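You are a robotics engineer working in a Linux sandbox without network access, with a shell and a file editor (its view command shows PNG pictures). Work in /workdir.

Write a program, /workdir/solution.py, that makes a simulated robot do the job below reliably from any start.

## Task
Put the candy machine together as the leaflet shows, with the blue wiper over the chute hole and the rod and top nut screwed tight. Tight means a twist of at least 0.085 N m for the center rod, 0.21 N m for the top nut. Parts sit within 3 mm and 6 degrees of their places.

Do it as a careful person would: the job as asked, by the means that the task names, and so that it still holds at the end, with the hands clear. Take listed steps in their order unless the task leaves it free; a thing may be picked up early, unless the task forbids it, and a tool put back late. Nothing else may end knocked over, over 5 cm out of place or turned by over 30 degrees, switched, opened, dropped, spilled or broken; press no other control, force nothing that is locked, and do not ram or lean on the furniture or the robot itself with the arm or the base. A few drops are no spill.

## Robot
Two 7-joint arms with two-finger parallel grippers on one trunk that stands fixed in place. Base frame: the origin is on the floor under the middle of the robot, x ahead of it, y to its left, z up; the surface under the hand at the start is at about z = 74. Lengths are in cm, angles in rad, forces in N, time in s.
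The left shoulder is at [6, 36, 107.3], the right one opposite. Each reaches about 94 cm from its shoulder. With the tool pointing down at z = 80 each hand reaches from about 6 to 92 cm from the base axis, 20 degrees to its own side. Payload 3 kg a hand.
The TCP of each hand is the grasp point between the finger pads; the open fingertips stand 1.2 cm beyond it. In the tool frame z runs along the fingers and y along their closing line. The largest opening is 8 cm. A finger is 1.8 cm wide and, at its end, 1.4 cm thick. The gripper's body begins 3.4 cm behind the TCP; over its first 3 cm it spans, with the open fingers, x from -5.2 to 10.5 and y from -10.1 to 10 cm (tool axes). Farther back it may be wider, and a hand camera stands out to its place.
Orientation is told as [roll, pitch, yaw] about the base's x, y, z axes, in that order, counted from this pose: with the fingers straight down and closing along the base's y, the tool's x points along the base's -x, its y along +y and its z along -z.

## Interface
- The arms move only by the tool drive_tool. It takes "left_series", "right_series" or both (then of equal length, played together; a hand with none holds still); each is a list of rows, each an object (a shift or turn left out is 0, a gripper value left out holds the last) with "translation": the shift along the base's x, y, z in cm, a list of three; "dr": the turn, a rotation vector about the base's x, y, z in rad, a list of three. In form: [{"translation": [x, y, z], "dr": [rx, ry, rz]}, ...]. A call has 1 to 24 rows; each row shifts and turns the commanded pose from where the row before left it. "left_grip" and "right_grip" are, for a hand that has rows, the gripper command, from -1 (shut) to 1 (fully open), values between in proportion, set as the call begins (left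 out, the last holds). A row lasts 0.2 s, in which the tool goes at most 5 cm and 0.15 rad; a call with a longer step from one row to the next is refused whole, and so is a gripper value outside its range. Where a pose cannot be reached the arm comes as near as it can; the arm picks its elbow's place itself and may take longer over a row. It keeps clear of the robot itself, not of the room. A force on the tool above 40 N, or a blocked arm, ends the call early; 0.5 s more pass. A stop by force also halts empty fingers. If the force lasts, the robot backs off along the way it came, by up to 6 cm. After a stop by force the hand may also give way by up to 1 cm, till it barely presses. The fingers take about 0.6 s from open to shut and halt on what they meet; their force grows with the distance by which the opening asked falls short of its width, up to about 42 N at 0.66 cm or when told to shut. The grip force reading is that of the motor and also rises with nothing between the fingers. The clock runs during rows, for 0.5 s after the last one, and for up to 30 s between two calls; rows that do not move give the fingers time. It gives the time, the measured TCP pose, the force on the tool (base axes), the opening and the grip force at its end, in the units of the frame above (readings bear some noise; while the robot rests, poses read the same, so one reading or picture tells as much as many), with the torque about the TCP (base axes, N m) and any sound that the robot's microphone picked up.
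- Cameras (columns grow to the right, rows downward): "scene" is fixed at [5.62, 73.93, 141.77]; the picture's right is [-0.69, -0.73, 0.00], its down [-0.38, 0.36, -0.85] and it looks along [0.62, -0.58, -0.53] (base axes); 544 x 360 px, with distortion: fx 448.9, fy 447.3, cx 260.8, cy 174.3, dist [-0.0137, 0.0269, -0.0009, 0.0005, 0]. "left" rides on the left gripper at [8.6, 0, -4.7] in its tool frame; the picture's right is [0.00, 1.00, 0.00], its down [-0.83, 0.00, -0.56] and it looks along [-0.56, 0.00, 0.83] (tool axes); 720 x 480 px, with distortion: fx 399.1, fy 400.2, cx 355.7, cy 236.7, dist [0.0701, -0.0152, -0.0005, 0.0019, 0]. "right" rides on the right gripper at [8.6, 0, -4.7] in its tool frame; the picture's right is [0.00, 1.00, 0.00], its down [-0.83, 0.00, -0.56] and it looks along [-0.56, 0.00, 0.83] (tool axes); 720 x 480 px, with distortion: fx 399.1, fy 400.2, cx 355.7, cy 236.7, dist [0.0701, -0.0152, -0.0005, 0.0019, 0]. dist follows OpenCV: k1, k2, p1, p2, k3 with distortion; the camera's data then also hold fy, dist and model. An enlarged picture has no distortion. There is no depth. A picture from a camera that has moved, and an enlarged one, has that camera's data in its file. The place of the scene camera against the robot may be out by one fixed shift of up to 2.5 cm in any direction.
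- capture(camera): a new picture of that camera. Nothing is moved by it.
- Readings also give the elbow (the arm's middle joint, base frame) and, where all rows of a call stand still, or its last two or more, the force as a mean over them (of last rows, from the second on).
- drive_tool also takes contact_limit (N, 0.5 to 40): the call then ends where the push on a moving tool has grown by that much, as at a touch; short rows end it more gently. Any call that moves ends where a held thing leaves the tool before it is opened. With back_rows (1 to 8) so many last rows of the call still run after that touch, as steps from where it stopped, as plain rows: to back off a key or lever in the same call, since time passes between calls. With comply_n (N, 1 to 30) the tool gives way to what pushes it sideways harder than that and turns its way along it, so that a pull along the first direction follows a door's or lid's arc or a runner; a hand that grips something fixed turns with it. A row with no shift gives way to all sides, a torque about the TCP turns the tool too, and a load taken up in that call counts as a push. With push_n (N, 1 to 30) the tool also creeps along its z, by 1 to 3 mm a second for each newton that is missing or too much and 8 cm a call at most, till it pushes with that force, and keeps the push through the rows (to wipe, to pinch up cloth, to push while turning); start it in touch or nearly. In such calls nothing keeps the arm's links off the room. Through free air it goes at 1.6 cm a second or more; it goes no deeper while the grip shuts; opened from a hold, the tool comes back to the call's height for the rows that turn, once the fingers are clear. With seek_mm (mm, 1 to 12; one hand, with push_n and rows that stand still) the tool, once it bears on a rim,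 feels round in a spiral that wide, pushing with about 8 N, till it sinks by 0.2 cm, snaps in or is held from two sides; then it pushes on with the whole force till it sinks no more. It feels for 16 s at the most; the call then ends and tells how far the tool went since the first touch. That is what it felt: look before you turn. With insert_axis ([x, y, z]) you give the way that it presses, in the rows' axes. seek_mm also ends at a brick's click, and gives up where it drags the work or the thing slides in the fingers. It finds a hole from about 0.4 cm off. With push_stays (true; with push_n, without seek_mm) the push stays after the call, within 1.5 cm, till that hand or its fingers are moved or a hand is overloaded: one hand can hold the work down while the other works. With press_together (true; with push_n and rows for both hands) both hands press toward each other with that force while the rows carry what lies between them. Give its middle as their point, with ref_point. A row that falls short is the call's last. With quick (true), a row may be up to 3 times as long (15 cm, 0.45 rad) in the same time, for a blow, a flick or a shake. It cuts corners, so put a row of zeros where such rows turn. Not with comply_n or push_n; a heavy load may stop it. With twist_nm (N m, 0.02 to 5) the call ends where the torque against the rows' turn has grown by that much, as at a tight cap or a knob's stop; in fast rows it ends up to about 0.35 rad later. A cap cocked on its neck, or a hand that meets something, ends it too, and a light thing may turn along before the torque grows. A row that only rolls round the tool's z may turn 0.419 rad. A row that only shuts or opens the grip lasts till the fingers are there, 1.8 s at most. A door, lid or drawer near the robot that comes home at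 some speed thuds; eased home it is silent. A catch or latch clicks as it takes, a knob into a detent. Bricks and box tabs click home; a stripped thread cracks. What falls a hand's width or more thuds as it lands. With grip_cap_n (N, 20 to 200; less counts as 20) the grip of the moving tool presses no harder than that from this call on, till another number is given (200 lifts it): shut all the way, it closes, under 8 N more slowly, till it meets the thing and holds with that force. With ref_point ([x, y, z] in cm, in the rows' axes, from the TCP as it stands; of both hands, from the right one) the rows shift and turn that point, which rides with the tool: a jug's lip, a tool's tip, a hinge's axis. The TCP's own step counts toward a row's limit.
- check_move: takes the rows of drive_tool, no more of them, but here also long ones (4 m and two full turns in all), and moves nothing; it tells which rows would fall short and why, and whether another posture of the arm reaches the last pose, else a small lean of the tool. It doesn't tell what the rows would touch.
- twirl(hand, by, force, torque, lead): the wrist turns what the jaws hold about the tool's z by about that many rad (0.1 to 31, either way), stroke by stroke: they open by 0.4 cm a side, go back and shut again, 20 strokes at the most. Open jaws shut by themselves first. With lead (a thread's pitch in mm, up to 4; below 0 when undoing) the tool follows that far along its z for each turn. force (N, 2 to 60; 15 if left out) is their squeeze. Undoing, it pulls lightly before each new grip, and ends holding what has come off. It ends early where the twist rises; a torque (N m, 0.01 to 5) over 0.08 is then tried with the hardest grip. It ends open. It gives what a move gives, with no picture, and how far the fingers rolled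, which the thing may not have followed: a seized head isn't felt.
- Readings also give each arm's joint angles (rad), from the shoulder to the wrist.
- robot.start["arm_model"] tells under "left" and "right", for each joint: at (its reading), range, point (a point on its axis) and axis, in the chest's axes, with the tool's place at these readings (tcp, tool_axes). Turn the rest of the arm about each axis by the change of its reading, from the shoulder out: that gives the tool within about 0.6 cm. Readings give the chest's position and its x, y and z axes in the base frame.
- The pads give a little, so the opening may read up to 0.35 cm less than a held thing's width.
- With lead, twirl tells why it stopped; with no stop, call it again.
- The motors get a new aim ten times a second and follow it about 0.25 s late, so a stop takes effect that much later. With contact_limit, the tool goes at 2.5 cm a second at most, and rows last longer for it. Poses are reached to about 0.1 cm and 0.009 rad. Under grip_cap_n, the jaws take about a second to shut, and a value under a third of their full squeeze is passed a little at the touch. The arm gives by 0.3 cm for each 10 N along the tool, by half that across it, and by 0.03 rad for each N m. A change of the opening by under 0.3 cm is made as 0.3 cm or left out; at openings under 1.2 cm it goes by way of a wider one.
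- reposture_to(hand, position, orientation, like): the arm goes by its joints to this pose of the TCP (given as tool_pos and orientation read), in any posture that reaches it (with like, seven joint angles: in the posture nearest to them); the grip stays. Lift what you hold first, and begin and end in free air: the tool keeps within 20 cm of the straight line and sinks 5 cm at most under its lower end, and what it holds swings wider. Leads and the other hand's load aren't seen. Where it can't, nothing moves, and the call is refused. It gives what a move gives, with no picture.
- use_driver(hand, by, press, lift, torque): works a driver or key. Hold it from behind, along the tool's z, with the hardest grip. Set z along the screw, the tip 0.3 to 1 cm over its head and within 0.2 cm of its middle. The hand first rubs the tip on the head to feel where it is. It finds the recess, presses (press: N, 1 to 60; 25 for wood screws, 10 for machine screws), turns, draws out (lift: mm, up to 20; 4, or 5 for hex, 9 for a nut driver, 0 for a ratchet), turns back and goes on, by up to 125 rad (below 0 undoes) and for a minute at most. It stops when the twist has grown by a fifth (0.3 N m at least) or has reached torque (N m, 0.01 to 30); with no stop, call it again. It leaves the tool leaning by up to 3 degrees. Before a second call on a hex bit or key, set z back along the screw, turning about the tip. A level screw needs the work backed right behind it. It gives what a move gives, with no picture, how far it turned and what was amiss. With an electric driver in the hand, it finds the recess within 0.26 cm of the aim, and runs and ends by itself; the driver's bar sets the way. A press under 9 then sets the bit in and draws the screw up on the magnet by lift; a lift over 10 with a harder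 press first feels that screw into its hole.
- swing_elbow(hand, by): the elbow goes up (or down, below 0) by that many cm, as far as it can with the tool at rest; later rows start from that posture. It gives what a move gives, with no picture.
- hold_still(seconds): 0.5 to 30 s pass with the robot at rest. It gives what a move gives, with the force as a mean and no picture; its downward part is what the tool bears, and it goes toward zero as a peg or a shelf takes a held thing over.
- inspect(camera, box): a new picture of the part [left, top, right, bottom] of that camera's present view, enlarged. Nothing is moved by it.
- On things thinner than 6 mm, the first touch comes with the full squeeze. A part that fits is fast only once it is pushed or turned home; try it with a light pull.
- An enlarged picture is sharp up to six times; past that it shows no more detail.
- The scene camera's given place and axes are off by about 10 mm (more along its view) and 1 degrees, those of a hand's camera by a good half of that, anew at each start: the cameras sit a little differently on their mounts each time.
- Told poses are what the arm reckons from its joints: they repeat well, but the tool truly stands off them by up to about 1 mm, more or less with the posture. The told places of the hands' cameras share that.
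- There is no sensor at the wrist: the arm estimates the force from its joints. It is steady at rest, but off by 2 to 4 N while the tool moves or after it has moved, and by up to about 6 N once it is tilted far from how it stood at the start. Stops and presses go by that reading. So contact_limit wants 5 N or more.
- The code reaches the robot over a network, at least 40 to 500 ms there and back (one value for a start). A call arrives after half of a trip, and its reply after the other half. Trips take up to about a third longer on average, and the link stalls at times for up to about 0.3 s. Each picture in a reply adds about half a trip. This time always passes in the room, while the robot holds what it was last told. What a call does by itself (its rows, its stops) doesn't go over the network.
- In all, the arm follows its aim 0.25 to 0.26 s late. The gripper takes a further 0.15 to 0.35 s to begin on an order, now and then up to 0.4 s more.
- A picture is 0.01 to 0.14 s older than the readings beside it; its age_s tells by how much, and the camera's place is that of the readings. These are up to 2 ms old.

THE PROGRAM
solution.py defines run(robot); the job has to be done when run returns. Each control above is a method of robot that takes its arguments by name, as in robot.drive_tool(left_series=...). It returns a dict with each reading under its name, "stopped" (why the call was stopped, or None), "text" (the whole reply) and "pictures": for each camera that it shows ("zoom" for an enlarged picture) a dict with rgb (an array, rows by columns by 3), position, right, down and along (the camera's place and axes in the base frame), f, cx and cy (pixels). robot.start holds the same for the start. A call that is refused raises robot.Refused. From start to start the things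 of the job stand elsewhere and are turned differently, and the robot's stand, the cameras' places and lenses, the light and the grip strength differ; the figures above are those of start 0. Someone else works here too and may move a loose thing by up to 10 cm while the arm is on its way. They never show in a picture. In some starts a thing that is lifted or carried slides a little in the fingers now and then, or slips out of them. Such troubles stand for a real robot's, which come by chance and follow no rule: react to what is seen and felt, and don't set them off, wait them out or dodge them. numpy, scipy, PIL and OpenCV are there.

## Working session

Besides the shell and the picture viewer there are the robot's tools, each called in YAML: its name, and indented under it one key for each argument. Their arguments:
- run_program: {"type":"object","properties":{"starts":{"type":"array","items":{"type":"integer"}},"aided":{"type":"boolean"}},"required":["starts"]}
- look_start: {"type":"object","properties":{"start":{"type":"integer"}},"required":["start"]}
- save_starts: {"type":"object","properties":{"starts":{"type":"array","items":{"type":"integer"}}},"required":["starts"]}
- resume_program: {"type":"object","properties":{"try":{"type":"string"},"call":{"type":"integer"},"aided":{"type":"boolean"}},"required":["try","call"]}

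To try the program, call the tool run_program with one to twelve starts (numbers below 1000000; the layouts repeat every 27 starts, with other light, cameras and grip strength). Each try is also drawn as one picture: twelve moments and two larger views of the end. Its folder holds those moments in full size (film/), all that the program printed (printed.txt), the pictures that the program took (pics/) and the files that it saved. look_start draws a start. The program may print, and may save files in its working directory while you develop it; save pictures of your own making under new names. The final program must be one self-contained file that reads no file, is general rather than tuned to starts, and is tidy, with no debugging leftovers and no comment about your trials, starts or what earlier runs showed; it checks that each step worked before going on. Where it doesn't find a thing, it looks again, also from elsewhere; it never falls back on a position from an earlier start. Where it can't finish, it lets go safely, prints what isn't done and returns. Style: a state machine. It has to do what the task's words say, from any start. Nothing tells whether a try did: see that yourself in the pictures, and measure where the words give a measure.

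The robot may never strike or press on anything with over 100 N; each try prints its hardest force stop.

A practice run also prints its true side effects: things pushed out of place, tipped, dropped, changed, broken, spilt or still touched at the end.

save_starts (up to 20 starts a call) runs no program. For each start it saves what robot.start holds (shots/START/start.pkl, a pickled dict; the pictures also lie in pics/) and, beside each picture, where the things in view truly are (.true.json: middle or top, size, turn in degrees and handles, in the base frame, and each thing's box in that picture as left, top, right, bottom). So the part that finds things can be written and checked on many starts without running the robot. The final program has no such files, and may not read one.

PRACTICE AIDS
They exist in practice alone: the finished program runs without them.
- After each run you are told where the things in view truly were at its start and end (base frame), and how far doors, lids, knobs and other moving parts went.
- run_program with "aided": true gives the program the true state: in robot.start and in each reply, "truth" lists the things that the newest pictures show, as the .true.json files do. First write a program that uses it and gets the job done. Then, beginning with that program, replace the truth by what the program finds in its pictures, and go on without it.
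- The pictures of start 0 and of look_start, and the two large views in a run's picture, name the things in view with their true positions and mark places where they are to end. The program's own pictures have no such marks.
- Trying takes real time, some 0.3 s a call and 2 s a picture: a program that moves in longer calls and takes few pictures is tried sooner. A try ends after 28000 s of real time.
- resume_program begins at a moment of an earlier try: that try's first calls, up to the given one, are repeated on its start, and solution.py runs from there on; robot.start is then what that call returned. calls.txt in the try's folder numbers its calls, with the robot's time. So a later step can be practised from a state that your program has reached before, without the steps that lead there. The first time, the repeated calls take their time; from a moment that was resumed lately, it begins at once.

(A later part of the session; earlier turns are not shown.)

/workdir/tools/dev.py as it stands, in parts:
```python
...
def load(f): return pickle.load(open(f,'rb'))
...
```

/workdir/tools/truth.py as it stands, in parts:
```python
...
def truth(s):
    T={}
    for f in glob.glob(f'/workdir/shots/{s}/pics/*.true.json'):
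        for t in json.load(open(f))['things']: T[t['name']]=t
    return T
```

```bash
cd /workdir; cat src/a_geometry.py src/b_models.py src/c_vision.py
```

```text
"""Assembles the candy machine of the leaflet with a two-armed robot.

Every part is found by fitting a model of its edges to hand camera pictures. The
same fit tells how a part sits in the fingers and whether it ended in its place.
Lengths are in cm and angles in rad; a pose is a 4 x 4 matrix.
"""
import itertools
from collections import namedtuple

import cv2
import numpy as np
from scipy.optimize import least_squares
from scipy.spatial.transform import Rotation

UP = np.array([0.0, 0.0, 1.0])
rad = np.radians
norm = np.linalg.norm
inverse = np.linalg.inv


# ---------------------------------------------------------------- geometry

def unit(v):
    return v / np.maximum(norm(v, axis=-1, keepdims=True), 1e-9)


def turn(vector):
    return Rotation.from_rotvec(vector).as_matrix()


def turn_of(matrix):
    return Rotation.from_matrix(matrix[..., :3, :3]).as_rotvec()


def turn_onto(a, b):
    """The shortest rotation that takes direction a to direction b."""
    axis = np.cross(a, b)
    return turn(unit(axis) * np.arctan2(norm(axis), np.dot(a, b)))


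def pose(position=(0, 0, 0), rotation=np.eye(3)):
    T = np.eye(4)
    T[:3, :3], T[:3, 3] = rotation, position
    return T


def spin(angle):
    return pose(rotation=turn(UP * angle))


def lift(height):
    return pose(UP * height)


def apply(T, points):
    return np.asarray(points, float) @ T[:3, :3].T + T[:3, 3]


def heading(angle):
    return np.array([np.cos(angle), np.sin(angle), 0.0])


def bearing(v):
    return np.arctan2(v[1], v[0])


def wrap(angle, period=2 * np.pi):
    return (angle + period / 2) % period - period / 2


def angle_between(a, b):
    return np.arctan2(norm(np.cross(a, b)), np.dot(a, b))


def lean_of(T):
    """The angle of a pose's z axis from straight up."""
    return angle_between(T[:3, 2], UP)


def polygon(radius, corners, phase=0.0, centre=(0, 0)):
    a = phase + np.arange(corners) * 2 * np.pi / corners
    return np.c_[np.cos(a), np.sin(a)] * radius + centre


def box(x0, x1, y0, y1):
    return np.array([[x0, y0], [x1, y0], [x1, y1], [x0, y1]], float)


# ---------------------------------------------------------------- shapes

class Region:
    """A filled polygon that answers quickly whether points lie in it."""
    CELL = 0.02

    def __init__(self, outline):
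        outline = np.asarray(outline, float)
        self.corner = outline.min(0) - 3 * self.CELL
        cells = (outline - self.corner) / self.CELL
        self.grid = np.zeros(cells.max(0).astype(int)[::-1] + 4, np.uint8)
        cv2.fillPoly(self.grid, [np.round(cells).astype(np.int32)], 1)

    def holds(self, a, b):
        rows, columns = self.grid.shape
        i = np.clip((b - self.corner[1]) / self.CELL + 0.5, 0, rows - 1).astype(int)
        j = np.clip((a - self.corner[0]) / self.CELL + 0.5, 0, columns - 1).astype(int)
        return self.grid[i, j] > 0


class Shape:
    """A solid round its z axis, with prisms added or cut, and the edges that it shows."""

    def __init__(self, radius, height, profile=None, spacing=0.2, keyed=False):
        self.radius, self.height, self.spacing, self.keyed = radius, height, spacing, keyed
        self.middle = UP * height / 2
        self.lathe = None if profile is None else Region(profile)
        self.prisms = []
        self.points, self.tangents = np.zeros((0, 3)), np.zeros((0, 3))
        self.flanks = np.zeros((0, 4))
        self.bulges = []

    def prism(self, outline, z0, z1, solid=True):
        self.prisms.append((Region(outline), z0, z1, solid))

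    def _edge(self, points, tangents):
        self.points = np.r_[self.points, points]
        self.tangents = np.r_[self.tangents, tangents]

    def _steps(self, length):
        count = max(1, int(round(length / self.spacing)))
        return (np.arange(count)[:, None] + 0.5) / count

    def line(self, a, b):
        a, b = np.array(a, float), np.array(b, float)
        points = a + self._steps(norm(b - a)) * (b - a)
        self._edge(points, np.tile(unit(b - a), (len(points), 1)))

    def outline(self, corners, z):
        for a, b in zip(corners, np.roll(corners, -1, 0)):
            self.line([*a, z], [*b, z])

    def uprights(self, corners, z0, z1):
        for a in corners:
            self.line([*a, z0], [*a, z1])

    def rim(self, r, z, centre=(0, 0), span=(-np.pi, np.pi)):
        a = span[0] + self._steps(r * (span[1] - span[0]))[:, 0] * (span[1] - span[0])
        c, s = np.cos(a), np.sin(a)
        self._edge(np.c_[centre[0] + r * c, centre[1] + r * s, z + 0 * a], np.c_[-s, c, 0 * a])

    def flank(self, *profile):
        """A round wall, whose outline in a picture depends on the viewpoint."""
        for a, b in itertools.pairwise(np.array(profile, float)):
            points = a + self._steps(norm(b - a)) * (b - a)
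            self.flanks = np.r_[self.flanks, np.c_[points, np.tile(unit(b - a), (len(points), 1))]]

    def bulge(self, radius, half_height, centre, z0, z1):
        """An ellipsoid's wall between the heights z0 and z1."""
        self.bulges.append((np.array([radius, radius, half_height]), UP * centre, z0, z1))

    def edges(self, eye):
        """Points and directions of all edges and outlines as seen from eye."""
        r, z, dr, dz = self.flanks.T
        cosine = (dz * r - dr * (z - eye[2])) / (dz * np.hypot(*eye[:2]) + 1e-9)
        points, tangents = [self.points], [self.tangents]
        seen = abs(cosine) < 0.98
        for side in (1, -1):
            a = bearing(eye) + side * np.arccos(cosine[seen])
            c, s = np.cos(a), np.sin(a)
            points.append(np.c_[r[seen] * c, r[seen] * s, z[seen]])
            tangents.append(np.c_[dr[seen] * c, dr[seen] * s, dz[seen]])
        for axes, centre, z0, z1 in self.bulges:
            to_eye = (eye - centre) / axes
            share = 1 / max(to_eye @ to_eye, 1.01)
            a = 2 * np.pi * self._steps(2 * np.pi * axes[0])
            u, v = turn_onto(UP, unit(to_eye)).T[:2]
            ring = centre + axes * (share * to_eye + np.sqrt(1 - share) * (np.cos(a) * u + np.sin(a) * v))
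            kept = (ring[:, 2] > z0) & (ring[:, 2] < z1)
            points.append(ring[kept])
            tangents.append(unit(axes * (np.cos(a) * v - np.sin(a) * u))[kept])
        points, tangents = np.concatenate(points), np.concatenate(tangents)
        return points, tangents, np.arange(len(points)) >= len(self.points)

    def holds(self, points):
        x, y, z = np.moveaxis(points, -1, 0)
        inside = self.lathe.holds(np.hypot(x, y), z) if self.lathe else np.zeros(z.shape, bool)
        for region, z0, z1, solid in self.prisms:
            inside[(z > z0) & (z < z1) & region.holds(x, y)] = solid
        return inside

    def hides(self, points, eye, start=0.0):
        """Whether the solid lies between the points and the eye (all in its own frame)."""
        rays = unit(eye - points)
        bound = np.hypot(self.radius, self.height / 2)
        closest = ((self.middle - points) * rays).sum(1)
        near = np.maximum(closest - bound, start)
        far = np.maximum(np.minimum(closest + bound, norm(eye - points, axis=1)), near)
        depth = near[:, None] + (far - near)[:, None] * np.linspace(0, 1, 90)
        return self.holds(points[:, None] + depth[..., None] * rays[:, None]).any(1)


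# ---------------------------------------------------------------- models of the things

def turned(profile, rims, flanks, spacing, keyed=False):
    """A shape from its profile, with the indices of its sharp rims and its round walls."""
    profile = np.array(profile, float)
    shape = Shape(*profile.max(0), profile, spacing, keyed)
    for i in rims:
        shape.rim(*profile[i])
    for i in flanks:
        shape.flank(profile[i], profile[i + 1])
    return shape


def hexagon(across_flats):
    return polygon(across_flats / np.sqrt(3), 6)


def square(side):
    return polygon(side / np.sqrt(2), 4, np.pi / 4)


def gear_shape():
    shape = Shape(2.45, 2.8, [(0, 0), (2.2, 0), (2.2, 0.78), (0, 0.78)], 0.12, keyed=True)
    hub = hexagon(2.2)
    shape.prism(hub, 0.7, 2.78)
    shape.prism(polygon(0.55, 24), -1, 4, solid=False)
    shape.uprights(hub, 0.78, 2.78)
    for z in (0.78, 2.78):
        shape.outline(hub, z)
    for z in (0, 2.78):
        shape.rim(0.547, z)
    for a in np.arange(24) * np.pi / 12:
        tooth = box(2.2, 2.44, -0.117, 0.117) @ turn(UP * a)[:2, :2].T
        shape.prism(tooth, 0, 0.78)
        shape.line([*tooth[1], 0], [*tooth[1], 0.78])
        for z in (0, 0.78):
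            shape.rim(2.2, z, span=(a + 0.06, a + 0.2))
            for start, end in itertools.pairwise(tooth):
                shape.line([*start, z], [*end, z])
    return shape


def wheel_shape():
    shape = turned([(0, 0), (4.4, 0), (4.4, 1.1), (1.853, 1.1), (1.853, 2.395), (0, 2.395)],
                   [1, 2, 3, 4], [1, 3], 0.2, keyed=True)
    for centre in polygon(3.095, 6):
        shape.prism(polygon(0.98, 24, 0, centre), -1, 3, solid=False)
        shape.rim(0.977, 0, centre)
        shape.rim(0.977, 1.1, centre)
    shape.spacing = 0.1
    hole = hexagon(2.307)
    shape.prism(hole, -1, 3, solid=False)
    shape.outline(hole, 0)
    shape.outline(hole, 2.395)
    shape.uprights(hole, 0, 2.395)
    return shape


def wiper_shape():
    """The hub stands on the z axis and the fan points along x."""
    shape = turned([(0, 0), (1.3, 0), (1.3, 1.7), (0, 1.7)], [2], [1], 0.1, keyed=True)
    shape.radius = 4.4
    half = 1.043
    shape.prism([(0, 0)] + [4.39 * heading(a)[:2] for a in np.linspace(-half, half, 20)], 0, 0.24)
    shape.prism(square(0.77), -1, 3, solid=False)
    shape.outline(square(0.77), 0)
    shape.outline(square(0.77), 1.7)
    shape.rim(1.3, 0, span=(1.1, 2 * np.pi - 1.1))
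    shape.rim(1.3, 0.24, span=(-1, 1))
    shape.spacing = 0.15
    for z in (0, 0.24):
        shape.rim(4.39, z, span=(-half, half))
        for a in (-half, half):
            shape.line(1.3 * heading(a) + UP * z, 4.39 * heading(a) + UP * z)
    return shape


def rod_shape():
    shape = turned([(0, 0), (0.697, 0), (0.697, 1.58), (0.697, 8.58), (0.28, 8.58), (0.28, 10.7),
                    (0.2, 10.9), (0, 10.9)], [], [1, 2, 4], 0.16)
    shape.spacing = 0.07
    for r, z in ((0.697, 0), (0.697, 1.58), (0.697, 8.58), (0.24, 10.85)):
        shape.rim(r, z)
    return shape


def globe_shape():
    """Clear, so it hides nothing."""
    shape = Shape(6.6, 11.15, None, 0.25)
    shape.bulge(6.53, 5.72, 4.41, 1.0, 9.5)
    shape.bulge(6.24, 5.45, 4.41, 1.2, 9.3)
    shape.rim(5.18, 0)
    shape.spacing = 0.14
    for r in (2.39, 2.7):
        shape.rim(r, 11.15)
        shape.flank((r, 9.9), (r, 11.15))
    return shape


def lid_shape():
    shape = turned([(0.357, 0), (2.17, 0), (2.17, 0.59), (2.895, 0.59), (2.895, 1.39), (0.357, 1.595)],
                   [1, 3, 4], [1, 3], 0.14)
    shape.spacing = 0.07
    shape.rim(0.357, 1.595)
    return shape


def nut_shape():
    return turned([(0.3, 0), (0.79, 0), (0.79, 0.63), (1.4, 0.63), (1.4, 1.53), (1.2, 1.99), (0, 2.25), (0, 1.4),
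                   (0.3, 1.4)], [0, 1, 3, 4, 5], [1, 3, 4], 0.08)


def dish_shape():
    return turned([(0, 0), (2.097, 0), (2.097, 0.73), (2.7, 2.0), (2.537, 2.0), (1.89, 0.3), (0, 0.3)],
                  [1, 3, 4, 5], [1, 2], 0.14)


SEAT_X, FLOOR_Z, LEDGE_Z, RIM_Z, SQUARE_Z, POST_Z = 9.41, 6.98, 9.56, 10.1, 11.9, 13.1


def machine_shape():
    """The base stands on the table with its post on the z axis and its chute along x."""
    shape = turned([(0, 0), (6.2, 0), (6.2, 0.95), (5.9, 0.95), (5.4, 7.5), (5.7, LEDGE_Z), (5.7, RIM_Z),
                    (5.284, RIM_Z), (5.284, LEDGE_Z), (4.583, LEDGE_Z), (4.583, FLOOR_Z), (0.5, FLOOR_Z),
                    (0.5, 10.07), (0.3, 10.07), (0.3, POST_Z), (0, POST_Z)], [5, 6, 7, 9], [], 0.25, keyed=True)
    shape.radius = 7.0
    shape.spacing = 0.12
    shape.rim(1.04, FLOOR_Z, (3.1, 0))
    shape.rim(0.506, 10.07)
    shape.flank((0.31, 12.0), (0.31, 12.9))
    shape.prism(square(0.685), 10, SQUARE_Z)
    shape.outline(square(0.685), SQUARE_Z)
    shape.uprights(square(0.685), 10.07, SQUARE_Z)
    shape.prism(box(5, 6.39, -1.6, 1.6), 3.45, 5.49)
    for side in (-1.608, 1.608):
        shape.line([6.39, side, 3.45], [6.39, side, 5.49])
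    for z in (3.45, 5.49):
        shape.line([6.39, -1.608, z], [6.39, 1.608, z])
    shape.spacing = 0.2
    for r in (2.237, 2.597):
        shape.rim(r, 1.306, (SEAT_X, 0))
    shape.rim(3.36, 0.32, (SEAT_X, 0), (-1.2, 1.2))
    return shape


def pads_shape(width):
    """The edges of the two dark finger pads in the tool frame, at an opening."""
    shape = Shape(6.0, 0.6, None, 0.05, keyed=True)
    for side in (-1, 1):
        for a, b in (((0.862, 0.949, -0.45), (0.862, 0.949, 0.85)), ((0.89, 0.1, -0.55), (0.89, 0.8, -0.55)),
                     ((-0.89, 0.1, -0.54), (-0.89, 0.72, -0.54)), ((0.72, 0.1, 1.097), (0.72, 0.8, 1.097)),
                     ((0.7, 0.804, -0.583), (-0.7, 0.804, -0.583)), ((-0.35, 0, -0.53), (-0.78, 0, -0.53))):
            shape.line(*((np.array(p) + [0, width / 2, 0]) * [1, side, 1] for p in (a, b)))
    return shape


def fingers_shape(width):
    """The room that the fingers take up in the tool frame, for what they hide."""
    shape = Shape(width / 2 + 3.5, 1.4)
    shape.middle = np.zeros(3)
    for side in (-1, 1):
        for z0, z1, half, inner, outer in ((-0.65, 1.28, 0.95, -0.04, 1.55), (-1.6, -0.6, 1.05, 0.6, 2.1),
                                           (-3.5, -1.6, 1.15, 0.6, 2.9)):
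            shape.prism(box(-half, half, side * (width / 2 + inner), side * (width / 2 + outer)), z0, z1)
    return shape


MACHINE = machine_shape()


# ---------------------------------------------------------------- fitting shapes to pictures

Fit = namedtuple('Fit', 'pose support')
Sight = namedtuple('Sight', 'points tangents')


class View:
    """A picture without distortion, its camera's pose, and what may stand in the way."""
    DIRECTIONS = 8

    def __init__(self, picture, camera, screens=()):
        rgb = picture['rgb']
        self.f, self.centre = picture['f'], np.array([picture['cx'], picture['cy']])
        if 'dist' in picture:
            lens = np.array([[self.f, 0, picture['cx']], [0, picture['fy'], picture['cy']], [0, 0, 1]])
            ideal = lens.copy()
            ideal[1, 1] = self.f
            rgb = cv2.undistort(rgb, lens, np.array(picture['dist']), None, ideal)
        self.rgb = rgb
        self.size = np.array(rgb.shape[1::-1])
        self.camera, self.eye = camera, camera[:3, 3]
        self.screens = list(screens)
        self._blurred, self._fields = {}, {}

    def project(self, points):
        local = (points - self.eye) @ self.camera[:3, :3]
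        return self.f * local[..., :2] / np.maximum(local[..., 2:], 0.5) + self.centre

    def rays(self, pixels):
        xy = (np.asarray(pixels, float) - self.centre) / self.f
        return unit(np.concatenate([xy, np.ones_like(xy[..., :1])], -1) @ self.camera[:3, :3].T)

    def at_height(self, pixels, z):
        rays = self.rays(pixels)
        return self.eye + rays * (z - self.eye[2]) / np.minimum(rays[..., 2:], -1e-3)

    def scale(self, point):
        """Pixels per cm at a point."""
        return self.f / max((point - self.eye) @ self.camera[:3, 2], 2.0)

    def contains(self, pixels, margin=4):
        return ((pixels > margin) & (pixels < self.size - 1 - margin)).all(-1)

    def blurred(self, sigma):
        """The picture on a tone scale that favours dark areas, and its gradient noise."""
        step = max(0, round(2 * np.log2(sigma / 0.8)))
        if step not in self._blurred:
            tones = np.log(self.rgb.astype(np.float32) + 24)
            tones = cv2.GaussianBlur(tones, (0, 0), 0.8 * 2 ** (step / 2))
            noise = np.median(norm(tones[1::3, ::3][:100] - tones[::3, ::3][:100], axis=-1))
            self._blurred[step] = tones, noise + 2e-4
        return self._blurred[step]

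    def edge_field(self, slack):
        """For each direction and place, how clear an edge lies within slack pixels."""
        step = max(0, round(np.log2(slack / 1.5)))
        if step not in self._fields:
            shrink = 2 ** max(0, step - 1)
            tones, noise = self.blurred(max(1.1, 0.5 * shrink))
            gx, gy = (cv2.Sobel(tones, cv2.CV_32F, *d) / 8 for d in ((1, 0), (0, 1)))
            xx, yy, xy = (gx * gx).sum(-1), (gy * gy).sum(-1), (gx * gy).sum(-1)
            layers = []
            for a in np.arange(self.DIRECTIONS) * np.pi / self.DIRECTIONS:
                c, s = np.cos(a), np.sin(a)
                across = np.sqrt(abs(s * s * xx + c * c * yy - 2 * c * s * xy))
                along = np.sqrt(abs(c * c * xx + s * s * yy + 2 * c * s * xy))
                edge = np.maximum(across - 1.2 * along - noise, 0).astype(np.float32)
                edge = cv2.dilate(edge / (edge + 5 * noise), np.ones((shrink + 1,) * 2, np.uint8))
                edge = cv2.GaussianBlur(edge[::shrink, ::shrink], (0, 0), 1.2 if step else 0.7)
                layers.append(edge - 0.5 * cv2.blur(edge, (15, 15)))
            self._fields[step] = np.stack(layers), shrink
        return self._fields[step]

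    def sight(self, shape, T):
        """The edge points of a shape at pose T that this view should show."""
        eye = apply(inverse(T), self.eye)
        points, tangents, smooth = shape.edges(eye)
        world = apply(T, points)
        seen = self.contains(self.project(world))
        seen &= norm(np.cross(unit(points - eye), tangents), axis=1) > 0.25
        outward = unit(points * [1, 1, 0]) * np.where(smooth, 0.06, 0.0)[:, None]
        seen[seen] = ~shape.hides((points + outward)[seen], eye, 0.12)
        for other, place in self.screens:
            into = inverse(place)
            seen[seen] = ~other.hides(apply(into, world[seen]), apply(into, self.eye), 0.05)
        return Sight(points[seen], tangents[seen])

    def edges_near(self, pixels, normals, reach):
        """Offsets and strengths of the three best edges across each point."""
        step = max(0.5, reach / 9)
        tones, noise = self.blurred(max(0.8, 0.9 * step))
        offsets = np.arange(-11, 12) * step
        tangents = normals[:, ::-1] * [1, -1]
        lines = []
        for side in (-1.5, 0, 1.5):
            at = pixels[:, None] + offsets[:, None] * normals[:, None] + side * max(step, 1) * tangents[:, None]
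            lines.append(cv2.remap(tones, at.astype(np.float32), None, cv2.INTER_CUBIC, None, cv2.BORDER_REPLICATE))
        mean = sum(lines) / 3
        slope = norm(mean[:, 2:] - mean[:, :-2], axis=-1) / (2 * step)
        sideways = norm(lines[2] - lines[0], axis=-1)[:, 2:-2] / (3 * max(step, 1))
        before, here, after = slope[:, :-2], slope[:, 1:-1], slope[:, 2:]
        peak = (here > before) & (here >= after) & (here > 1.8 * noise) & (sideways < 0.6 * here)
        place = offsets[2:-2] + step * 0.5 * (before - after) / np.minimum(before - 2 * here + after, -1e-9)
        strength = np.where(peak, here / (here + 8 * noise), 0)
        best = np.argsort(-strength, 1)[:, :3]
        return np.take_along_axis(place, best, 1), np.take_along_axis(strength, best, 1)


def picture_normals(view, points, tangents):
    pixels = view.project(points)
    return pixels, unit(view.project(points + 0.01 * tangents) - pixels)[:, ::-1] * [1, -1]


def nudged(T, steps, pivot):
    """Poses moved by steps (shift, then rotation vector) about a point of their own."""
    T = np.broadcast_to(T, steps.shape[:-1] + (4, 4))
    moved = T.copy()
    moved[..., :3, :3] = turn(steps[..., 3:]) @ T[..., :3, :3]
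    moved[..., :3, 3] += steps[..., :3] + (T[..., :3, :3] - moved[..., :3, :3]) @ pivot
    return moved


def support(shape, T, views, tolerance=0.04):
    """The share of the edges that should show at this pose and do."""
    found = []
    for view in views:
        sight = view.sight(shape, T)
        if len(sight.points):
            pixels, normals = picture_normals(view, apply(T, sight.points), sight.tangents @ T[:3, :3].T)
            limit = max(1.0, tolerance * view.scale(apply(T, shape.middle)))
            offsets, strengths = view.edges_near(pixels, normals, 3 * limit)
            found.append((np.minimum(2.5 * strengths, 1) * np.exp(-0.5 * (offsets / limit) ** 2)).max(1))
    return float(np.concatenate(found).sum() / (sum(map(len, found)) + 8)) if found else 0.0


def refine(shape, T, views, reaches=(0.3, 0.15, 0.08), spread=(2, 2, 2, 1, 1, 1), anchor=None):
    """Moves a pose till its edges lie on those in the views.

    spread tells how far each shift and turn may plausibly stray from the anchor pose.
    """
    anchor = T if anchor is None else anchor
    stiffness = 1 / np.maximum(spread, 1e-4)
    for reach in reaches:
        matches = []
        for view in views:
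            sight = view.sight(shape, T)
            if len(sight.points):
                pixels, normals = picture_normals(view, apply(T, sight.points), sight.tangents @ T[:3, :3].T)
                span = max(3.0, reach * view.scale(apply(T, shape.middle)))
                matches.append((view, sight.points, pixels, normals, span, *view.edges_near(pixels, normals, span)))
        for width in (0.7, 0.5, 0.35, 0.25, 0.18):
            pivot = apply(T, shape.middle)
            rows = [np.diag(stiffness)]
            errors = [stiffness * np.r_[apply(anchor, shape.middle) - pivot, turn_of(anchor @ inverse(T))]]
            for view, points, pixels, normals, span, offsets, strengths in matches:
                world = apply(T, points)
                now = view.project(world)
                gaps = offsets - ((now - pixels) * normals).sum(1, keepdims=True)
                weights = strengths / (1 + (gaps / (width * span)) ** 2) ** 2
                pick = np.arange(len(gaps)), weights.argmax(1)
                weight = np.sqrt(weights[pick]) / (width * span)
                slope = np.stack([((view.project(world + 1e-3 * d) - now) * normals).sum(1) for d in np.eye(3)], 1) / 1e-3
                rows.append(np.c_[slope, np.cross(world - pivot, slope)] * weight[:, None])
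                errors.append(gaps[pick] * weight)
            step = np.linalg.lstsq(np.concatenate(rows), np.concatenate(errors), rcond=None)[0]
            T = nudged(T, step, shape.middle)
    return Fit(T, support(shape, T, views))


def likeness(shape, poses, sights, slack):
    """A quick, blurred measure of edge support for many poses at once."""
    total, count = np.zeros(len(poses)), 8
    for view, sight in sights:
        field, shrink = view.edge_field(slack * view.scale(apply(poses[0], shape.middle)))
        keep = np.linspace(0, len(sight.points) - 1, min(len(sight.points), 130)).astype(int)
        rotations = poses[:, :3, :3].transpose(0, 2, 1)
        world = sight.points[keep] @ rotations + poses[:, None, :3, 3]
        pixels = view.project(world)
        ahead = view.project(world + 0.02 * sight.tangents[keep] @ rotations) - pixels
        layer = np.round(np.arctan2(ahead[..., 1], ahead[..., 0]) * len(field) / np.pi).astype(int) % len(field)
        u, v = np.moveaxis(np.clip(np.round(pixels / shrink), 0, np.array(field.shape[:0:-1]) - 1).astype(int), -1, 0)
        total += (field[layer, v, u] * view.contains(pixels)).sum(1)
        count += len(keep)
    return total / count


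def search(shape, guess, views, spread, samples=2500, keep=3, grain=1.0):
    """The best fit within about the given spread (shifts, turns) of a guessed pose."""
    chance = np.random.default_rng(0)
    spread = np.array(spread, float)
    steps = chance.uniform(-1, 1, (samples, 6)) * spread
    steps[0] = 0
    poses = nudged(guess, steps * [1, 1, 1, 1, 1, 0], shape.middle)
    poses[:, :3, :3] = poses[:, :3, :3] @ turn(steps[:, 5:] * UP * np.sign(guess[2, 2] + 1e-9))
    sights = [(view, view.sight(shape, guess)) for view in views]
    lever = np.array([1, 1, 1] + [1 / shape.radius] * 3)
    for slack in grain * np.array([0.35, 0.2, 0.1]):
        leaders = distinct(shape, poses, likeness(shape, poses, sights, slack), 12, 1.5 * slack)
        steps = chance.normal(size=(len(leaders), 90, 6)) * np.minimum(0.6 * slack * lever, spread / 2)
        steps[:, 0] = 0
        poses = nudged(np.repeat(leaders, 90, 0), steps.reshape(-1, 6), shape.middle)
    leaders = distinct(shape, poses, likeness(shape, poses, sights, 0.08 * grain), keep, 0.25 * grain)
    reaches = grain * np.array([0.3, 0.15, 0.08])
    return max((refine(shape, T, views, reaches, spread) for T in leaders), key=lambda fit: fit.support)


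def distinct(shape, poses, scores, count, apart):
    """The best poses that differ from one another by more than apart (cm, at the rim)."""
    marks = (poses[:, :3] @ np.array([[0, 0, shape.radius], [0, 0, 0], [0, shape.height, 0], [1, 1, 1]]))
    marks[:, :, 2] *= shape.keyed
    chosen, scores = [], scores.copy()
    while len(chosen) < count and np.isfinite(scores.max()):
        chosen.append(scores.argmax())
        scores[norm(marks - marks[chosen[-1]], axis=1).max(1) < apart] = -np.inf
    return poses[chosen]
```

```bash
cd /workdir; cat tools/lib0.py tools/dev.py tools/truth.py tools/sheet.py tools/fing3.py; cat solution.py; ls shots/0 shots/0/pics start0 start0/pics
```

```text
import numpy as np, cv2, pickle
from scipy.spatial.transform import Rotation as Rot
R0=np.diag([-1.,1,-1])
def ori(rpy): return Rot.from_euler('xyz',rpy).as_matrix()@R0
class Bot:
    def __init__(s,robot):
        s.r=robot; s.last=robot.start; s.n=0
    def pose(s,h): return np.array(s.last[h+'_tool_pos'],float), ori(s.last[h+'_orientation'])
    def move(s,h,p=None,R=None,step=4.5,rstep=0.14,**kw):
        p0,Ra=s.pose(h)
        if p is None: p=p0
        if R is None: R=Ra
        d=np.array(p)-p0; rv=Rot.from_matrix(R@Ra.T).as_rotvec()
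        n=int(max(1,np.ceil(np.linalg.norm(d)/step),np.ceil(np.linalg.norm(rv)/rstep)))
        rows=[{'translation':(d/n).tolist(),'dr':(rv/n).tolist()}]*n
        while rows:
            s.last=s.r.drive_tool(**{h+'_series':rows[:24]},**kw); rows=rows[24:]
            if s.last['stopped']: print('stopped',s.last['stopped']); break
        return s.last
    def grip(s,h,g,**kw):
        s.last=s.r.drive_tool(**{h+'_series':[{}],h+'_grip':g},**kw); return s.last
    def snap(s,h,name,box=None):
        r=s.r.capture(camera=h) if box is None else s.r.inspect(camera=h,box=box)
        p=list(r['pictures'].values())[0]
        cv2.imwrite(name+'.png',p['rgb'][:,:,::-1]); pickle.dump(p,open(name+'.pkl','wb'))
        return p
CAMP=np.array([8.6,0,-4.7])
def proj(p,X):
    d=np.atleast_2d(X)-p['position']
    x=d@p['right']/(d@p['along']); y=d@p['down']/(d@p['along'])
    if 'dist' in p:
        k1,k2,p1,p2,k3=p['dist']; r2=x*x+y*y; k=1+k1*r2+k2*r2*r2+k3*r2**3
        x,y=x*k+2*p1*x*y+p2*(r2+2*x*x), y*k+p1*(r2+2*y*y)+2*p2*x*y
    return np.stack([p['f']*x+p['cx'],p.get('fy',p['f'])*y+p['cy']],-1)
def view(b,h,X,dist,rpy,name,size,up=0.0):
    """camera at dist from X, X in the middle of the picture, enlarged to about size cm"""
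    R=ori(rpy); al=R@np.array([-0.5627,0,0.8266]); dn=R@np.array([-0.8266,0,-0.5627])
    cam=np.array(X)-dist*al+up*dn
    b.move(h,cam-R@CAMP,R)
    p=b.snap(h,name+'_f')
    u,v=proj(p,np.array(X))[0]; w=size/dist*400/2
    return b.snap(h,name,[int(u-1.5*w),int(v-w),int(u+1.5*w),int(v+w)])
def view2(b,h,X,dist,yaw,slant,name,size=None,full=True,safe=None):
    """camera looks at X from dist; slant = angle of the optical axis from straight down (deg)"""
    R=ori([0,np.radians(34.25-slant),np.radians(yaw)]); al=R@np.array([-0.5627,0,0.8266])
    cam=np.array(X)-dist*al; tcp=cam-R@CAMP
    p0,Ra=b.pose(h)
    if safe: b.move(h,[p0[0],p0[1],max(p0[2],safe)]); b.move(h,[tcp[0],tcp[1],max(tcp[2],safe)],R)
    b.move(h,tcp,R)
    e=np.linalg.norm(b.pose(h)[0]-tcp)
    if e>0.3: print(name,'short',e)
    p=b.snap(h,name+'_f'); pickle.dump({k:v for k,v in b.last.items() if k!='pictures'},open(name+'_r.pkl','wb'))
    if size:
        u,v=proj(p,np.array(X))[0]; w=size/dist*400/2
        return b.snap(h,name,[int(u-1.5*w),int(v-w),int(u+1.5*w),int(v+w)])
import glob, pickle, sys, time
sys.path.insert(0,'/workdir/tools')
for _f in sorted(glob.glob('/workdir/src/*.py')): exec(compile(open(_f).read(),_f,'exec'))
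from sheet import sheet
np.set_printoptions(precision=3,suppress=True,linewidth=200)
def load(f): return pickle.load(open(f,'rb'))
def draw(view,items,gamma=0.7):
    im=(255*(view.rgb[:,:,::-1]/255.)**gamma).astype(np.uint8).copy()
    for k,(shape,T) in enumerate(items):
        for u,v in view.project(apply(T,view.sight(shape,T).points)): cv2.circle(im,(int(u*16),int(v*16)),22,[(0,255,0),(255,0,255),(255,255,0),(0,255,255)][k%4],-1,cv2.LINE_AA,4)
    return im
def shapefit(make,p0,groups,reaches=(0.3,0.15,0.08,0.05,0.04),fixed=(),slack=(0.1,0.002),poseprior=(1,1,1,1,1,1),verbose=True):
    """groups: list of [T, [views], (extra args)]; each view gets its own small slack"""
    names=[k for k in p0 if k not in fixed]; p=dict(p0)
    Ts=[g[0].copy() for g in groups]; V=[(gi,v) for gi,g in enumerate(groups) for v in g[1]]
    D=[np.zeros(6) for _ in V]
    from scipy.spatial import cKDTree
    for reach in reaches:
        mk=lambda q,v:(make(q,v.width) if hasattr(v,'width') and make.__code__.co_argcount>1 else make(q))
        M=[]; cache={}
        for vi,(gi,v) in enumerate(V):
            key=getattr(v,'width',0) if make.__code__.co_argcount>1 else 0
            if key not in cache: cache[key]=(mk(p,v),[mk({**p,k:p[k]+1e-4},v) for k in names])
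            sh,ds=cache[key]
            T=nudged(Ts[gi],D[vi],sh.middle); s=v.sight(sh,T)
            if not len(s.points): continue
            eye=apply(inverse(T),v.eye); allp=sh.edges(eye)[0]; idx=cKDTree(allp).query(s.points)[1]
            dP=[]
            for d in ds:
                q=d.edges(eye)[0]
                dP.append((q[idx]-allp[idx])/1e-4 if len(q)==len(allp) else (q[cKDTree(q).query(s.points)[1]]-s.points)/1e-4*0)
            W=apply(T,s.points); px,n=picture_normals(v,W,s.tangents@T[:3,:3].T)
            span=max(3,reach*v.scale(apply(T,sh.middle))); off,st=v.edges_near(px,n,span)
            sl=np.stack([((v.project(W+1e-3*d)-px)*n).sum(1) for d in np.eye(3)],1)/1e-3
            Jp=np.c_[sl,np.cross(W-apply(T,sh.middle),sl)]
            J=np.zeros((len(W),len(names)+6*len(Ts)+6*len(V)))
            for i in range(len(names)): J[:,i]=(dP[i]@T[:3,:3].T*sl).sum(1)
            o=len(names); J[:,o+6*gi:o+6*gi+6]=Jp; o+=6*len(Ts); J[:,o+6*vi:o+6*vi+6]=Jp
            M.append((J,off,st,span))
        x=np.zeros(M[0][0].shape[1])
        pr=np.r_[np.full(len(names),1/0.3),np.tile(1/np.array(poseprior,float),len(Ts)),np.tile(np.r_[[1/slack[0]]*3,[1/slack[1]]*3]*3,len(V))]
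        x0=np.r_[np.zeros(len(x)-6*len(V)),-np.concatenate(D)]
        for w in (0.7,0.5,0.35,0.25,0.18,0.18):
            A=[np.diag(pr)];b=[pr*x0]
            for J,off,st,span in M:
                g=off-(J@x)[:,None]; ww=st/(1+(g/(w*span))**2)**2; k=np.arange(len(g)),ww.argmax(1); ww=np.sqrt(ww[k])/(w*span)
                A.append(J*ww[:,None]); b.append(off[k]*ww)
            A=np.concatenate(A); x=np.linalg.lstsq(A,np.concatenate(b),rcond=None)[0]
        for i,k in enumerate(names): p[k]+=x[i]
        o=len(names)
        for gi in range(len(Ts)): Ts[gi]=nudged(Ts[gi],x[o+6*gi:o+6*gi+6],sh.middle)
        o+=6*len(Ts)
        for vi in range(len(V)): D[vi]=D[vi]+x[o+6*vi:o+6*vi+6]
    sd=np.sqrt(np.diag(np.linalg.inv(A.T@A)))
    if verbose: print(' '.join(f'{k}={p[k]:.3f}({sd[i]:.3f})' for i,k in enumerate(names)))
    return p,Ts,[(v,mk(p,v),nudged(Ts[gi],D[vi],sh.middle)) for vi,(gi,v) in enumerate(V)],np.array(D)
a_=np.arctan2(0.5628,0.8266)
MOUNT0=pose([8.56,0,-4.69],np.array([[0,-np.cos(a_),-np.sin(a_)],[1,0,0],[0,-np.sin(a_),np.cos(a_)]]))
import json,pickle,glob
def truth(s):
    T={}
    for f in glob.glob(f'/workdir/shots/{s}/pics/*.true.json'):
        for t in json.load(open(f))['things']: T[t['name']]=t
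    return T
import sys, cv2, numpy as np
def sheet(files, out, cols, w=None, labels=None):
    ims=[cv2.imread(f) if isinstance(f,str) else f for f in files]
    if w is None: w=ims[0].shape[1]
    h=int(ims[0].shape[0]*w/ims[0].shape[1])
    res=[]
    for i,im in enumerate(ims):
        s=min(w/im.shape[1],h/im.shape[0])
        r=cv2.resize(im,(int(im.shape[1]*s),int(im.shape[0]*s)),interpolation=cv2.INTER_AREA if s<1 else cv2.INTER_CUBIC)
        c=np.zeros((h,w,3),np.uint8); c[:r.shape[0],:r.shape[1]]=r
        if labels: cv2.putText(c,str(labels[i]),(4,16),0,0.55,(0,255,255),2)
        res.append(c)
    while len(res)%cols: res.append(np.zeros((h,w,3),np.uint8))
    cv2.imwrite(out,np.vstack([np.hstack(res[i:i+cols]) for i in range(0,len(res),cols)]))
if __name__=='__main__':
    out=sys.argv[1]; cols=int(sys.argv[2]); w=int(sys.argv[3]); fs=sys.argv[4:]
    sheet(fs,out,cols,w,[f.split('/')[-1][:-4] for f in fs])
from dev import *
p1,Ts=load('/tmp/fing2.pkl')
def fingers(p,w):
    s=Shape(6,0.6,spacing=0.05,keyed=True)
    for k in (1,-1):
        y=lambda d:k*(w/2+d)
        s.line([p['a0'],y(p['b0']),-0.45],[p['a0'],y(p['b0']),0.85])
        s.line([p['an'],y(0.1),p['zn']],[p['an'],y(0.8),p['zn']])
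        s.line([-p['an'],y(0.1),p['zf']],[-p['an'],y(0.72),p['zf']])
        s.line([p['tx'],y(0.1),p['tz']],[p['tx'],y(0.8),p['tz']])
        s.line([0.7,y(p['c0']),p['d0']],[-0.7,y(p['c0']),p['d0']])
        s.line([-0.35,y(p['e']),p['ez']],[-0.78,y(p['e']),p['ez']])
    return s
p0=dict(an=0.867,a0=0.855,zn=-0.55,zf=-0.555,b0=0.948,tx=0.72,tz=1.1,c0=0.804,d0=-0.58,e=0,ez=-0.53)
groups=[]
for st in (0,11,4):
    for h in ('left','right'):
        vs=[]
        for f in sorted(glob.glob(f'/workdir/runs/006_start{st}/f_{h}_*.pkl')):
            q=load(f); v=View(q,MOUNT0); v.width=q['width']; vs.append(v)
        groups.append([Ts[len(groups)],vs])
p,Ts,res,D=shapefit(fingers,p0,groups,fixed=('zn','tx'),slack=(0.003,0.0001),reaches=(0.04,0.02,0.02,0.02,0.02))
cal={}
for T,k in zip(Ts,itertools.product((0,11,4),('left','right'))): 
    M=inverse(MOUNT0)@inverse(T)@MOUNT0; print('cam',M[:3,3],turn_of(M)*1000); cal[k]=M
pickle.dump((p,cal),open('/workdir/tools/cal.pkl','wb'))
print([round(support(s,T,[v],0.01),2) for v,s,T in res])
sheet([draw(v,[(s,T)]) for v,s,T in res[4:8]],'/tmp/a.png',2,600)
import numpy as np, cv2, pickle
from scipy.spatial.transform import Rotation as Rot
R0=np.diag([-1.,1,-1])
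def ori(rpy): return Rot.from_euler('xyz',rpy).as_matrix()@R0
class Bot:
    def __init__(s,robot):
        s.r=robot; s.last=robot.start; s.n=0
    def pose(s,h): return np.array(s.last[h+'_tool_pos'],float), ori(s.last[h+'_orientation'])
    def move(s,h,p=None,R=None,step=4.5,rstep=0.14,**kw):
        p0,Ra=s.pose(h)
        if p is None: p=p0
        if R is None: R=Ra
        d=np.array(p)-p0; rv=Rot.from_matrix(R@Ra.T).as_rotvec()
        n=int(max(1,np.ceil(np.linalg.norm(d)/step),np.ceil(np.linalg.norm(rv)/rstep)))
        rows=[{'translation':(d/n).tolist(),'dr':(rv/n).tolist()}]*n
        while rows:
            s.last=s.r.drive_tool(**{h+'_series':rows[:24]},**kw); rows=rows[24:]
            if s.last['stopped']: print('stopped',s.last['stopped']); break
        return s.last
    def grip(s,h,g,**kw):
        s.last=s.r.drive_tool(**{h+'_series':[{}],h+'_grip':g},**kw); return s.last
    def snap(s,h,name,box=None):
        r=s.r.capture(camera=h) if box is None else s.r.inspect(camera=h,box=box)
        p=list(r['pictures'].values())[0]
        cv2.imwrite(name+'.png',p['rgb'][:,:,::-1]); pickle.dump(p,open(name+'.pkl','wb'))
        return p
CAMP=np.array([8.6,0,-4.7])
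def proj(p,X):
    d=np.atleast_2d(X)-p['position']
    x=d@p['right']/(d@p['along']); y=d@p['down']/(d@p['along'])
    if 'dist' in p:
        k1,k2,p1,p2,k3=p['dist']; r2=x*x+y*y; k=1+k1*r2+k2*r2*r2+k3*r2**3
        x,y=x*k+2*p1*x*y+p2*(r2+2*x*x), y*k+p1*(r2+2*y*y)+2*p2*x*y
    return np.stack([p['f']*x+p['cx'],p.get('fy',p['f'])*y+p['cy']],-1)
def view(b,h,X,dist,rpy,name,size,up=0.0):
    """camera at dist from X, X in the middle of the picture, enlarged to about size cm"""
    R=ori(rpy); al=R@np.array([-0.5627,0,0.8266]); dn=R@np.array([-0.8266,0,-0.5627])
    cam=np.array(X)-dist*al+up*dn
    b.move(h,cam-R@CAMP,R)
    p=b.snap(h,name+'_f')
    u,v=proj(p,np.array(X))[0]; w=size/dist*400/2
    return b.snap(h,name,[int(u-1.5*w),int(v-w),int(u+1.5*w),int(v+w)])
def view2(b,h,X,dist,yaw,slant,name,size=None,full=True,safe=None):
    """camera looks at X from dist; slant = angle of the optical axis from straight down (deg)"""
    R=ori([0,np.radians(34.25-slant),np.radians(yaw)]); al=R@np.array([-0.5627,0,0.8266])
    cam=np.array(X)-dist*al; tcp=cam-R@CAMP
    p0,Ra=b.pose(h)
    if safe: b.move(h,[p0[0],p0[1],max(p0[2],safe)]); b.move(h,[tcp[0],tcp[1],max(tcp[2],safe)],R)
    b.move(h,tcp,R)
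    e=np.linalg.norm(b.pose(h)[0]-tcp)
    if e>0.3: print(name,'short',e)
    p=b.snap(h,name+'_f'); pickle.dump({k:v for k,v in b.last.items() if k!='pictures'},open(name+'_r.pkl','wb'))
    if size:
        u,v=proj(p,np.array(X))[0]; w=size/dist*400/2
        return b.snap(h,name,[int(u-1.5*w),int(v-w),int(u+1.5*w),int(v+w)])
def run(robot):
    np.set_printoptions(precision=3,suppress=True,linewidth=200)
    b=Bot(robot)
    b.move('left',[58,25,102],ori([0,0.3,0])); b.move('right',[58,-25,102],ori([0,0.3,0]))
    for h in ['left','right']:
        for g,boxes in [(1,[[70,340,280,480],[440,340,650,480]]),(0,[[200,280,520,480]]),(-0.7,[[255,340,465,480]])]:
            b.grip(h,g); r=robot.hold_still(seconds=0.5)
            for i,box in enumerate(boxes):
                p=b.snap(h,f'f_{h}_{g}_{i}',box); p['width']=r[h+'_width']; p['reading']={k:v for k,v in r.items() if k!='pictures'}
                pickle.dump(p,open(f'f_{h}_{g}_{i}.pkl','wb'))
    h='left'
    b.move(h,[72,12,100],ori([0,0,0]))
    for d in [[0,0,0],[.05,0,0],[.05,0,0],[.05,0,0],[-.05,0,0],[-.05,0,0],[0,.05,0],[0,.05,0],[0,-.05,0],[0,-.05,0],[0,0,-1],[0,0,-1],[0,0,1],[0.3,0,0],[-0.3,0,0]]:
        r=robot.drive_tool(left_series=[{'translation':d}]); r2=robot.hold_still(seconds=0.5)
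        s=''
        if d[2]!=0:
            p=robot.capture(camera=h)['pictures'][h]; R=ori(r2[h+'_orientation']); s=str(R.T@(p['position']-r2[h+'_tool_pos']))+str(R.T@p['along'])
        print(d,r[h+'_tool_pos'],r2[h+'_tool_pos'],r[h+'_orientation'],r2[h+'_orientation'],r2[h+'_force'],r2[h+'_wrist_torque'],s)
shots/0:
pics
start.pkl

shots/0/pics:
000_left.json
000_left.png
000_left.true.json
000_right.json
000_right.png
000_right.true.json
000_scene.json
000_scene.png
000_scene.true.json

start0:
pics

start0/pics:
000_left.json
000_left.png
000_right.json
000_right.png
000_scene.json
000_scene.png
```

View /workdir/start0/pics/000_scene.png

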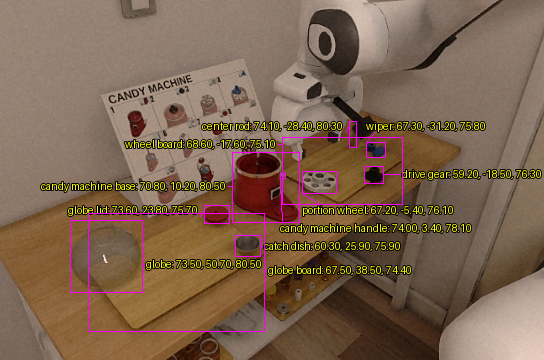

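View /workdir/start0/pics/000_right.png

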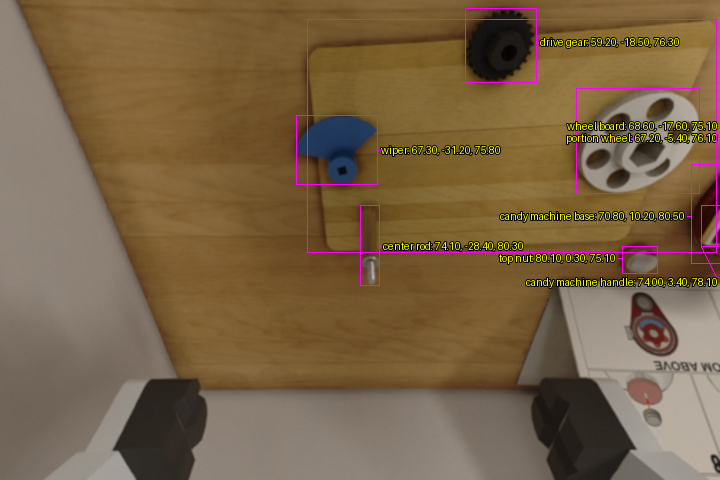

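View /workdir/start0/pics/000_left.png

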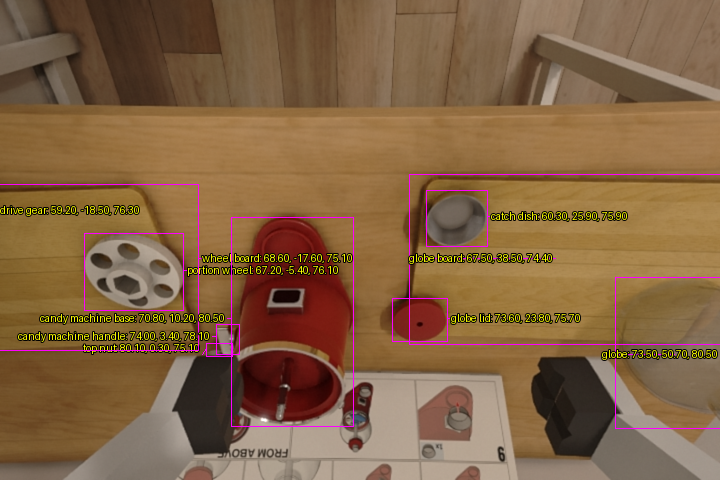

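```bash
cd /workdir/tools; cat > /tmp/a.py <<'E'
from dev import *
from truth import truth
s=load('/workdir/shots/0/start.pkl')
print(s.keys())
import pprint; pprint.pprint(s['arm_model'],width=200)
print(s['text'][:3000])
print({k:(v if k!='rgb' else v.shape) for k,v in s['pictures']['left'].items()})
for k,v in truth(0).items(): print(v)
E
python /tmp/a.py
```

```text
Traceback (most recent call last):
  File "/tmp/a.py", line 1, in <module>
    from dev import *
ModuleNotFoundError: No module named 'dev'
```

```bash
cd /workdir/tools; cat > /tmp/a.py <<'E'
from dev import *
from truth import truth
for s in range(27):
    T=truth(s); st=load(f'/workdir/shots/{s}/start.pkl')
    o=f'{s:2d} '
    for n in ['candy machine base','drive gear','portion wheel','wiper','center rod','globe','globe lid','top nut','catch dish']:
        t=T.get(n)
        if t is None: o+=f'{n.split()[-1]}: none | '; continue
        c=t.get('centre',t.get('middle',t.get('top')))
        o+=f"{n.split()[-1]} {c[0]:.0f},{c[1]:.0f},{c[2]:.1f}|"
    print(o, np.round(st['left_tool_pos']), np.round(st['right_tool_pos']))
E
python /tmp/a.py
```

```text
Traceback (most recent call last):
  File "/tmp/a.py", line 1, in <module>
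    from dev import *
ModuleNotFoundError: No module named 'dev'
```

```bash
cd /workdir/tools; cat > /tmp/a.py <<'E'
from dev import *
from truth import truth
s=load('/workdir/shots/0/start.pkl')
print(s.keys())
import pprint; pprint.pprint(s['arm_model'],width=200)
print(s['text'][:3000])
print({k:(v if k!='rgb' else v.shape) for k,v in s['pictures']['left'].items()})
for k,v in truth(0).items(): print(v)
E
PYTHONPATH=. python /tmp/a.py
```

```text
Traceback (most recent call last):
  File "/tmp/a.py", line 1, in <module>
    from dev import *
  File "/workdir/tools/dev.py", line 3, in <module>
    for _f in sorted(glob.glob('/workdir/src/*.py')): exec(compile(open(_f).read(),_f,'exec'))
                                                      ~~~~^^^^^^^^^^^^^^^^^^^^^^^^^^^^^^^^^^^^
  File "/workdir/src/a_geometry.py", line 10, in <module>
    import cv2
ModuleNotFoundError: No module named 'cv2'
```

```bash
cd /workdir/tools; cat > /tmp/b.py <<'E'
from dev import *
from truth import truth
for s in range(27):
    T=truth(s); st=load(f'/workdir/shots/{s}/start.pkl')
    o=f'{s:2d} '
    for n in ['candy machine base','drive gear','portion wheel','wiper','center rod','globe','globe lid','top nut','catch dish']:
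        t=T.get(n)
        if t is None: o+=f'{n.split()[-1]}: none | '; continue
        c=t.get('centre',t.get('middle',t.get('top')))
        o+=f"{n.split()[-1]} {c[0]:.0f},{c[1]:.0f},{c[2]:.1f}|"
    print(o, np.round(st['left_tool_pos']), np.round(st['right_tool_pos']))
E
PYTHONPATH=. python /tmp/b.py
```

```text
Traceback (most recent call last):
  File "/tmp/b.py", line 1, in <module>
    from dev import *
  File "/workdir/tools/dev.py", line 3, in <module>
    for _f in sorted(glob.glob('/workdir/src/*.py')): exec(compile(open(_f).read(),_f,'exec'))
                                                      ~~~~^^^^^^^^^^^^^^^^^^^^^^^^^^^^^^^^^^^^
  File "/workdir/src/a_geometry.py", line 10, in <module>
    import cv2
ModuleNotFoundError: No module named 'cv2'
```

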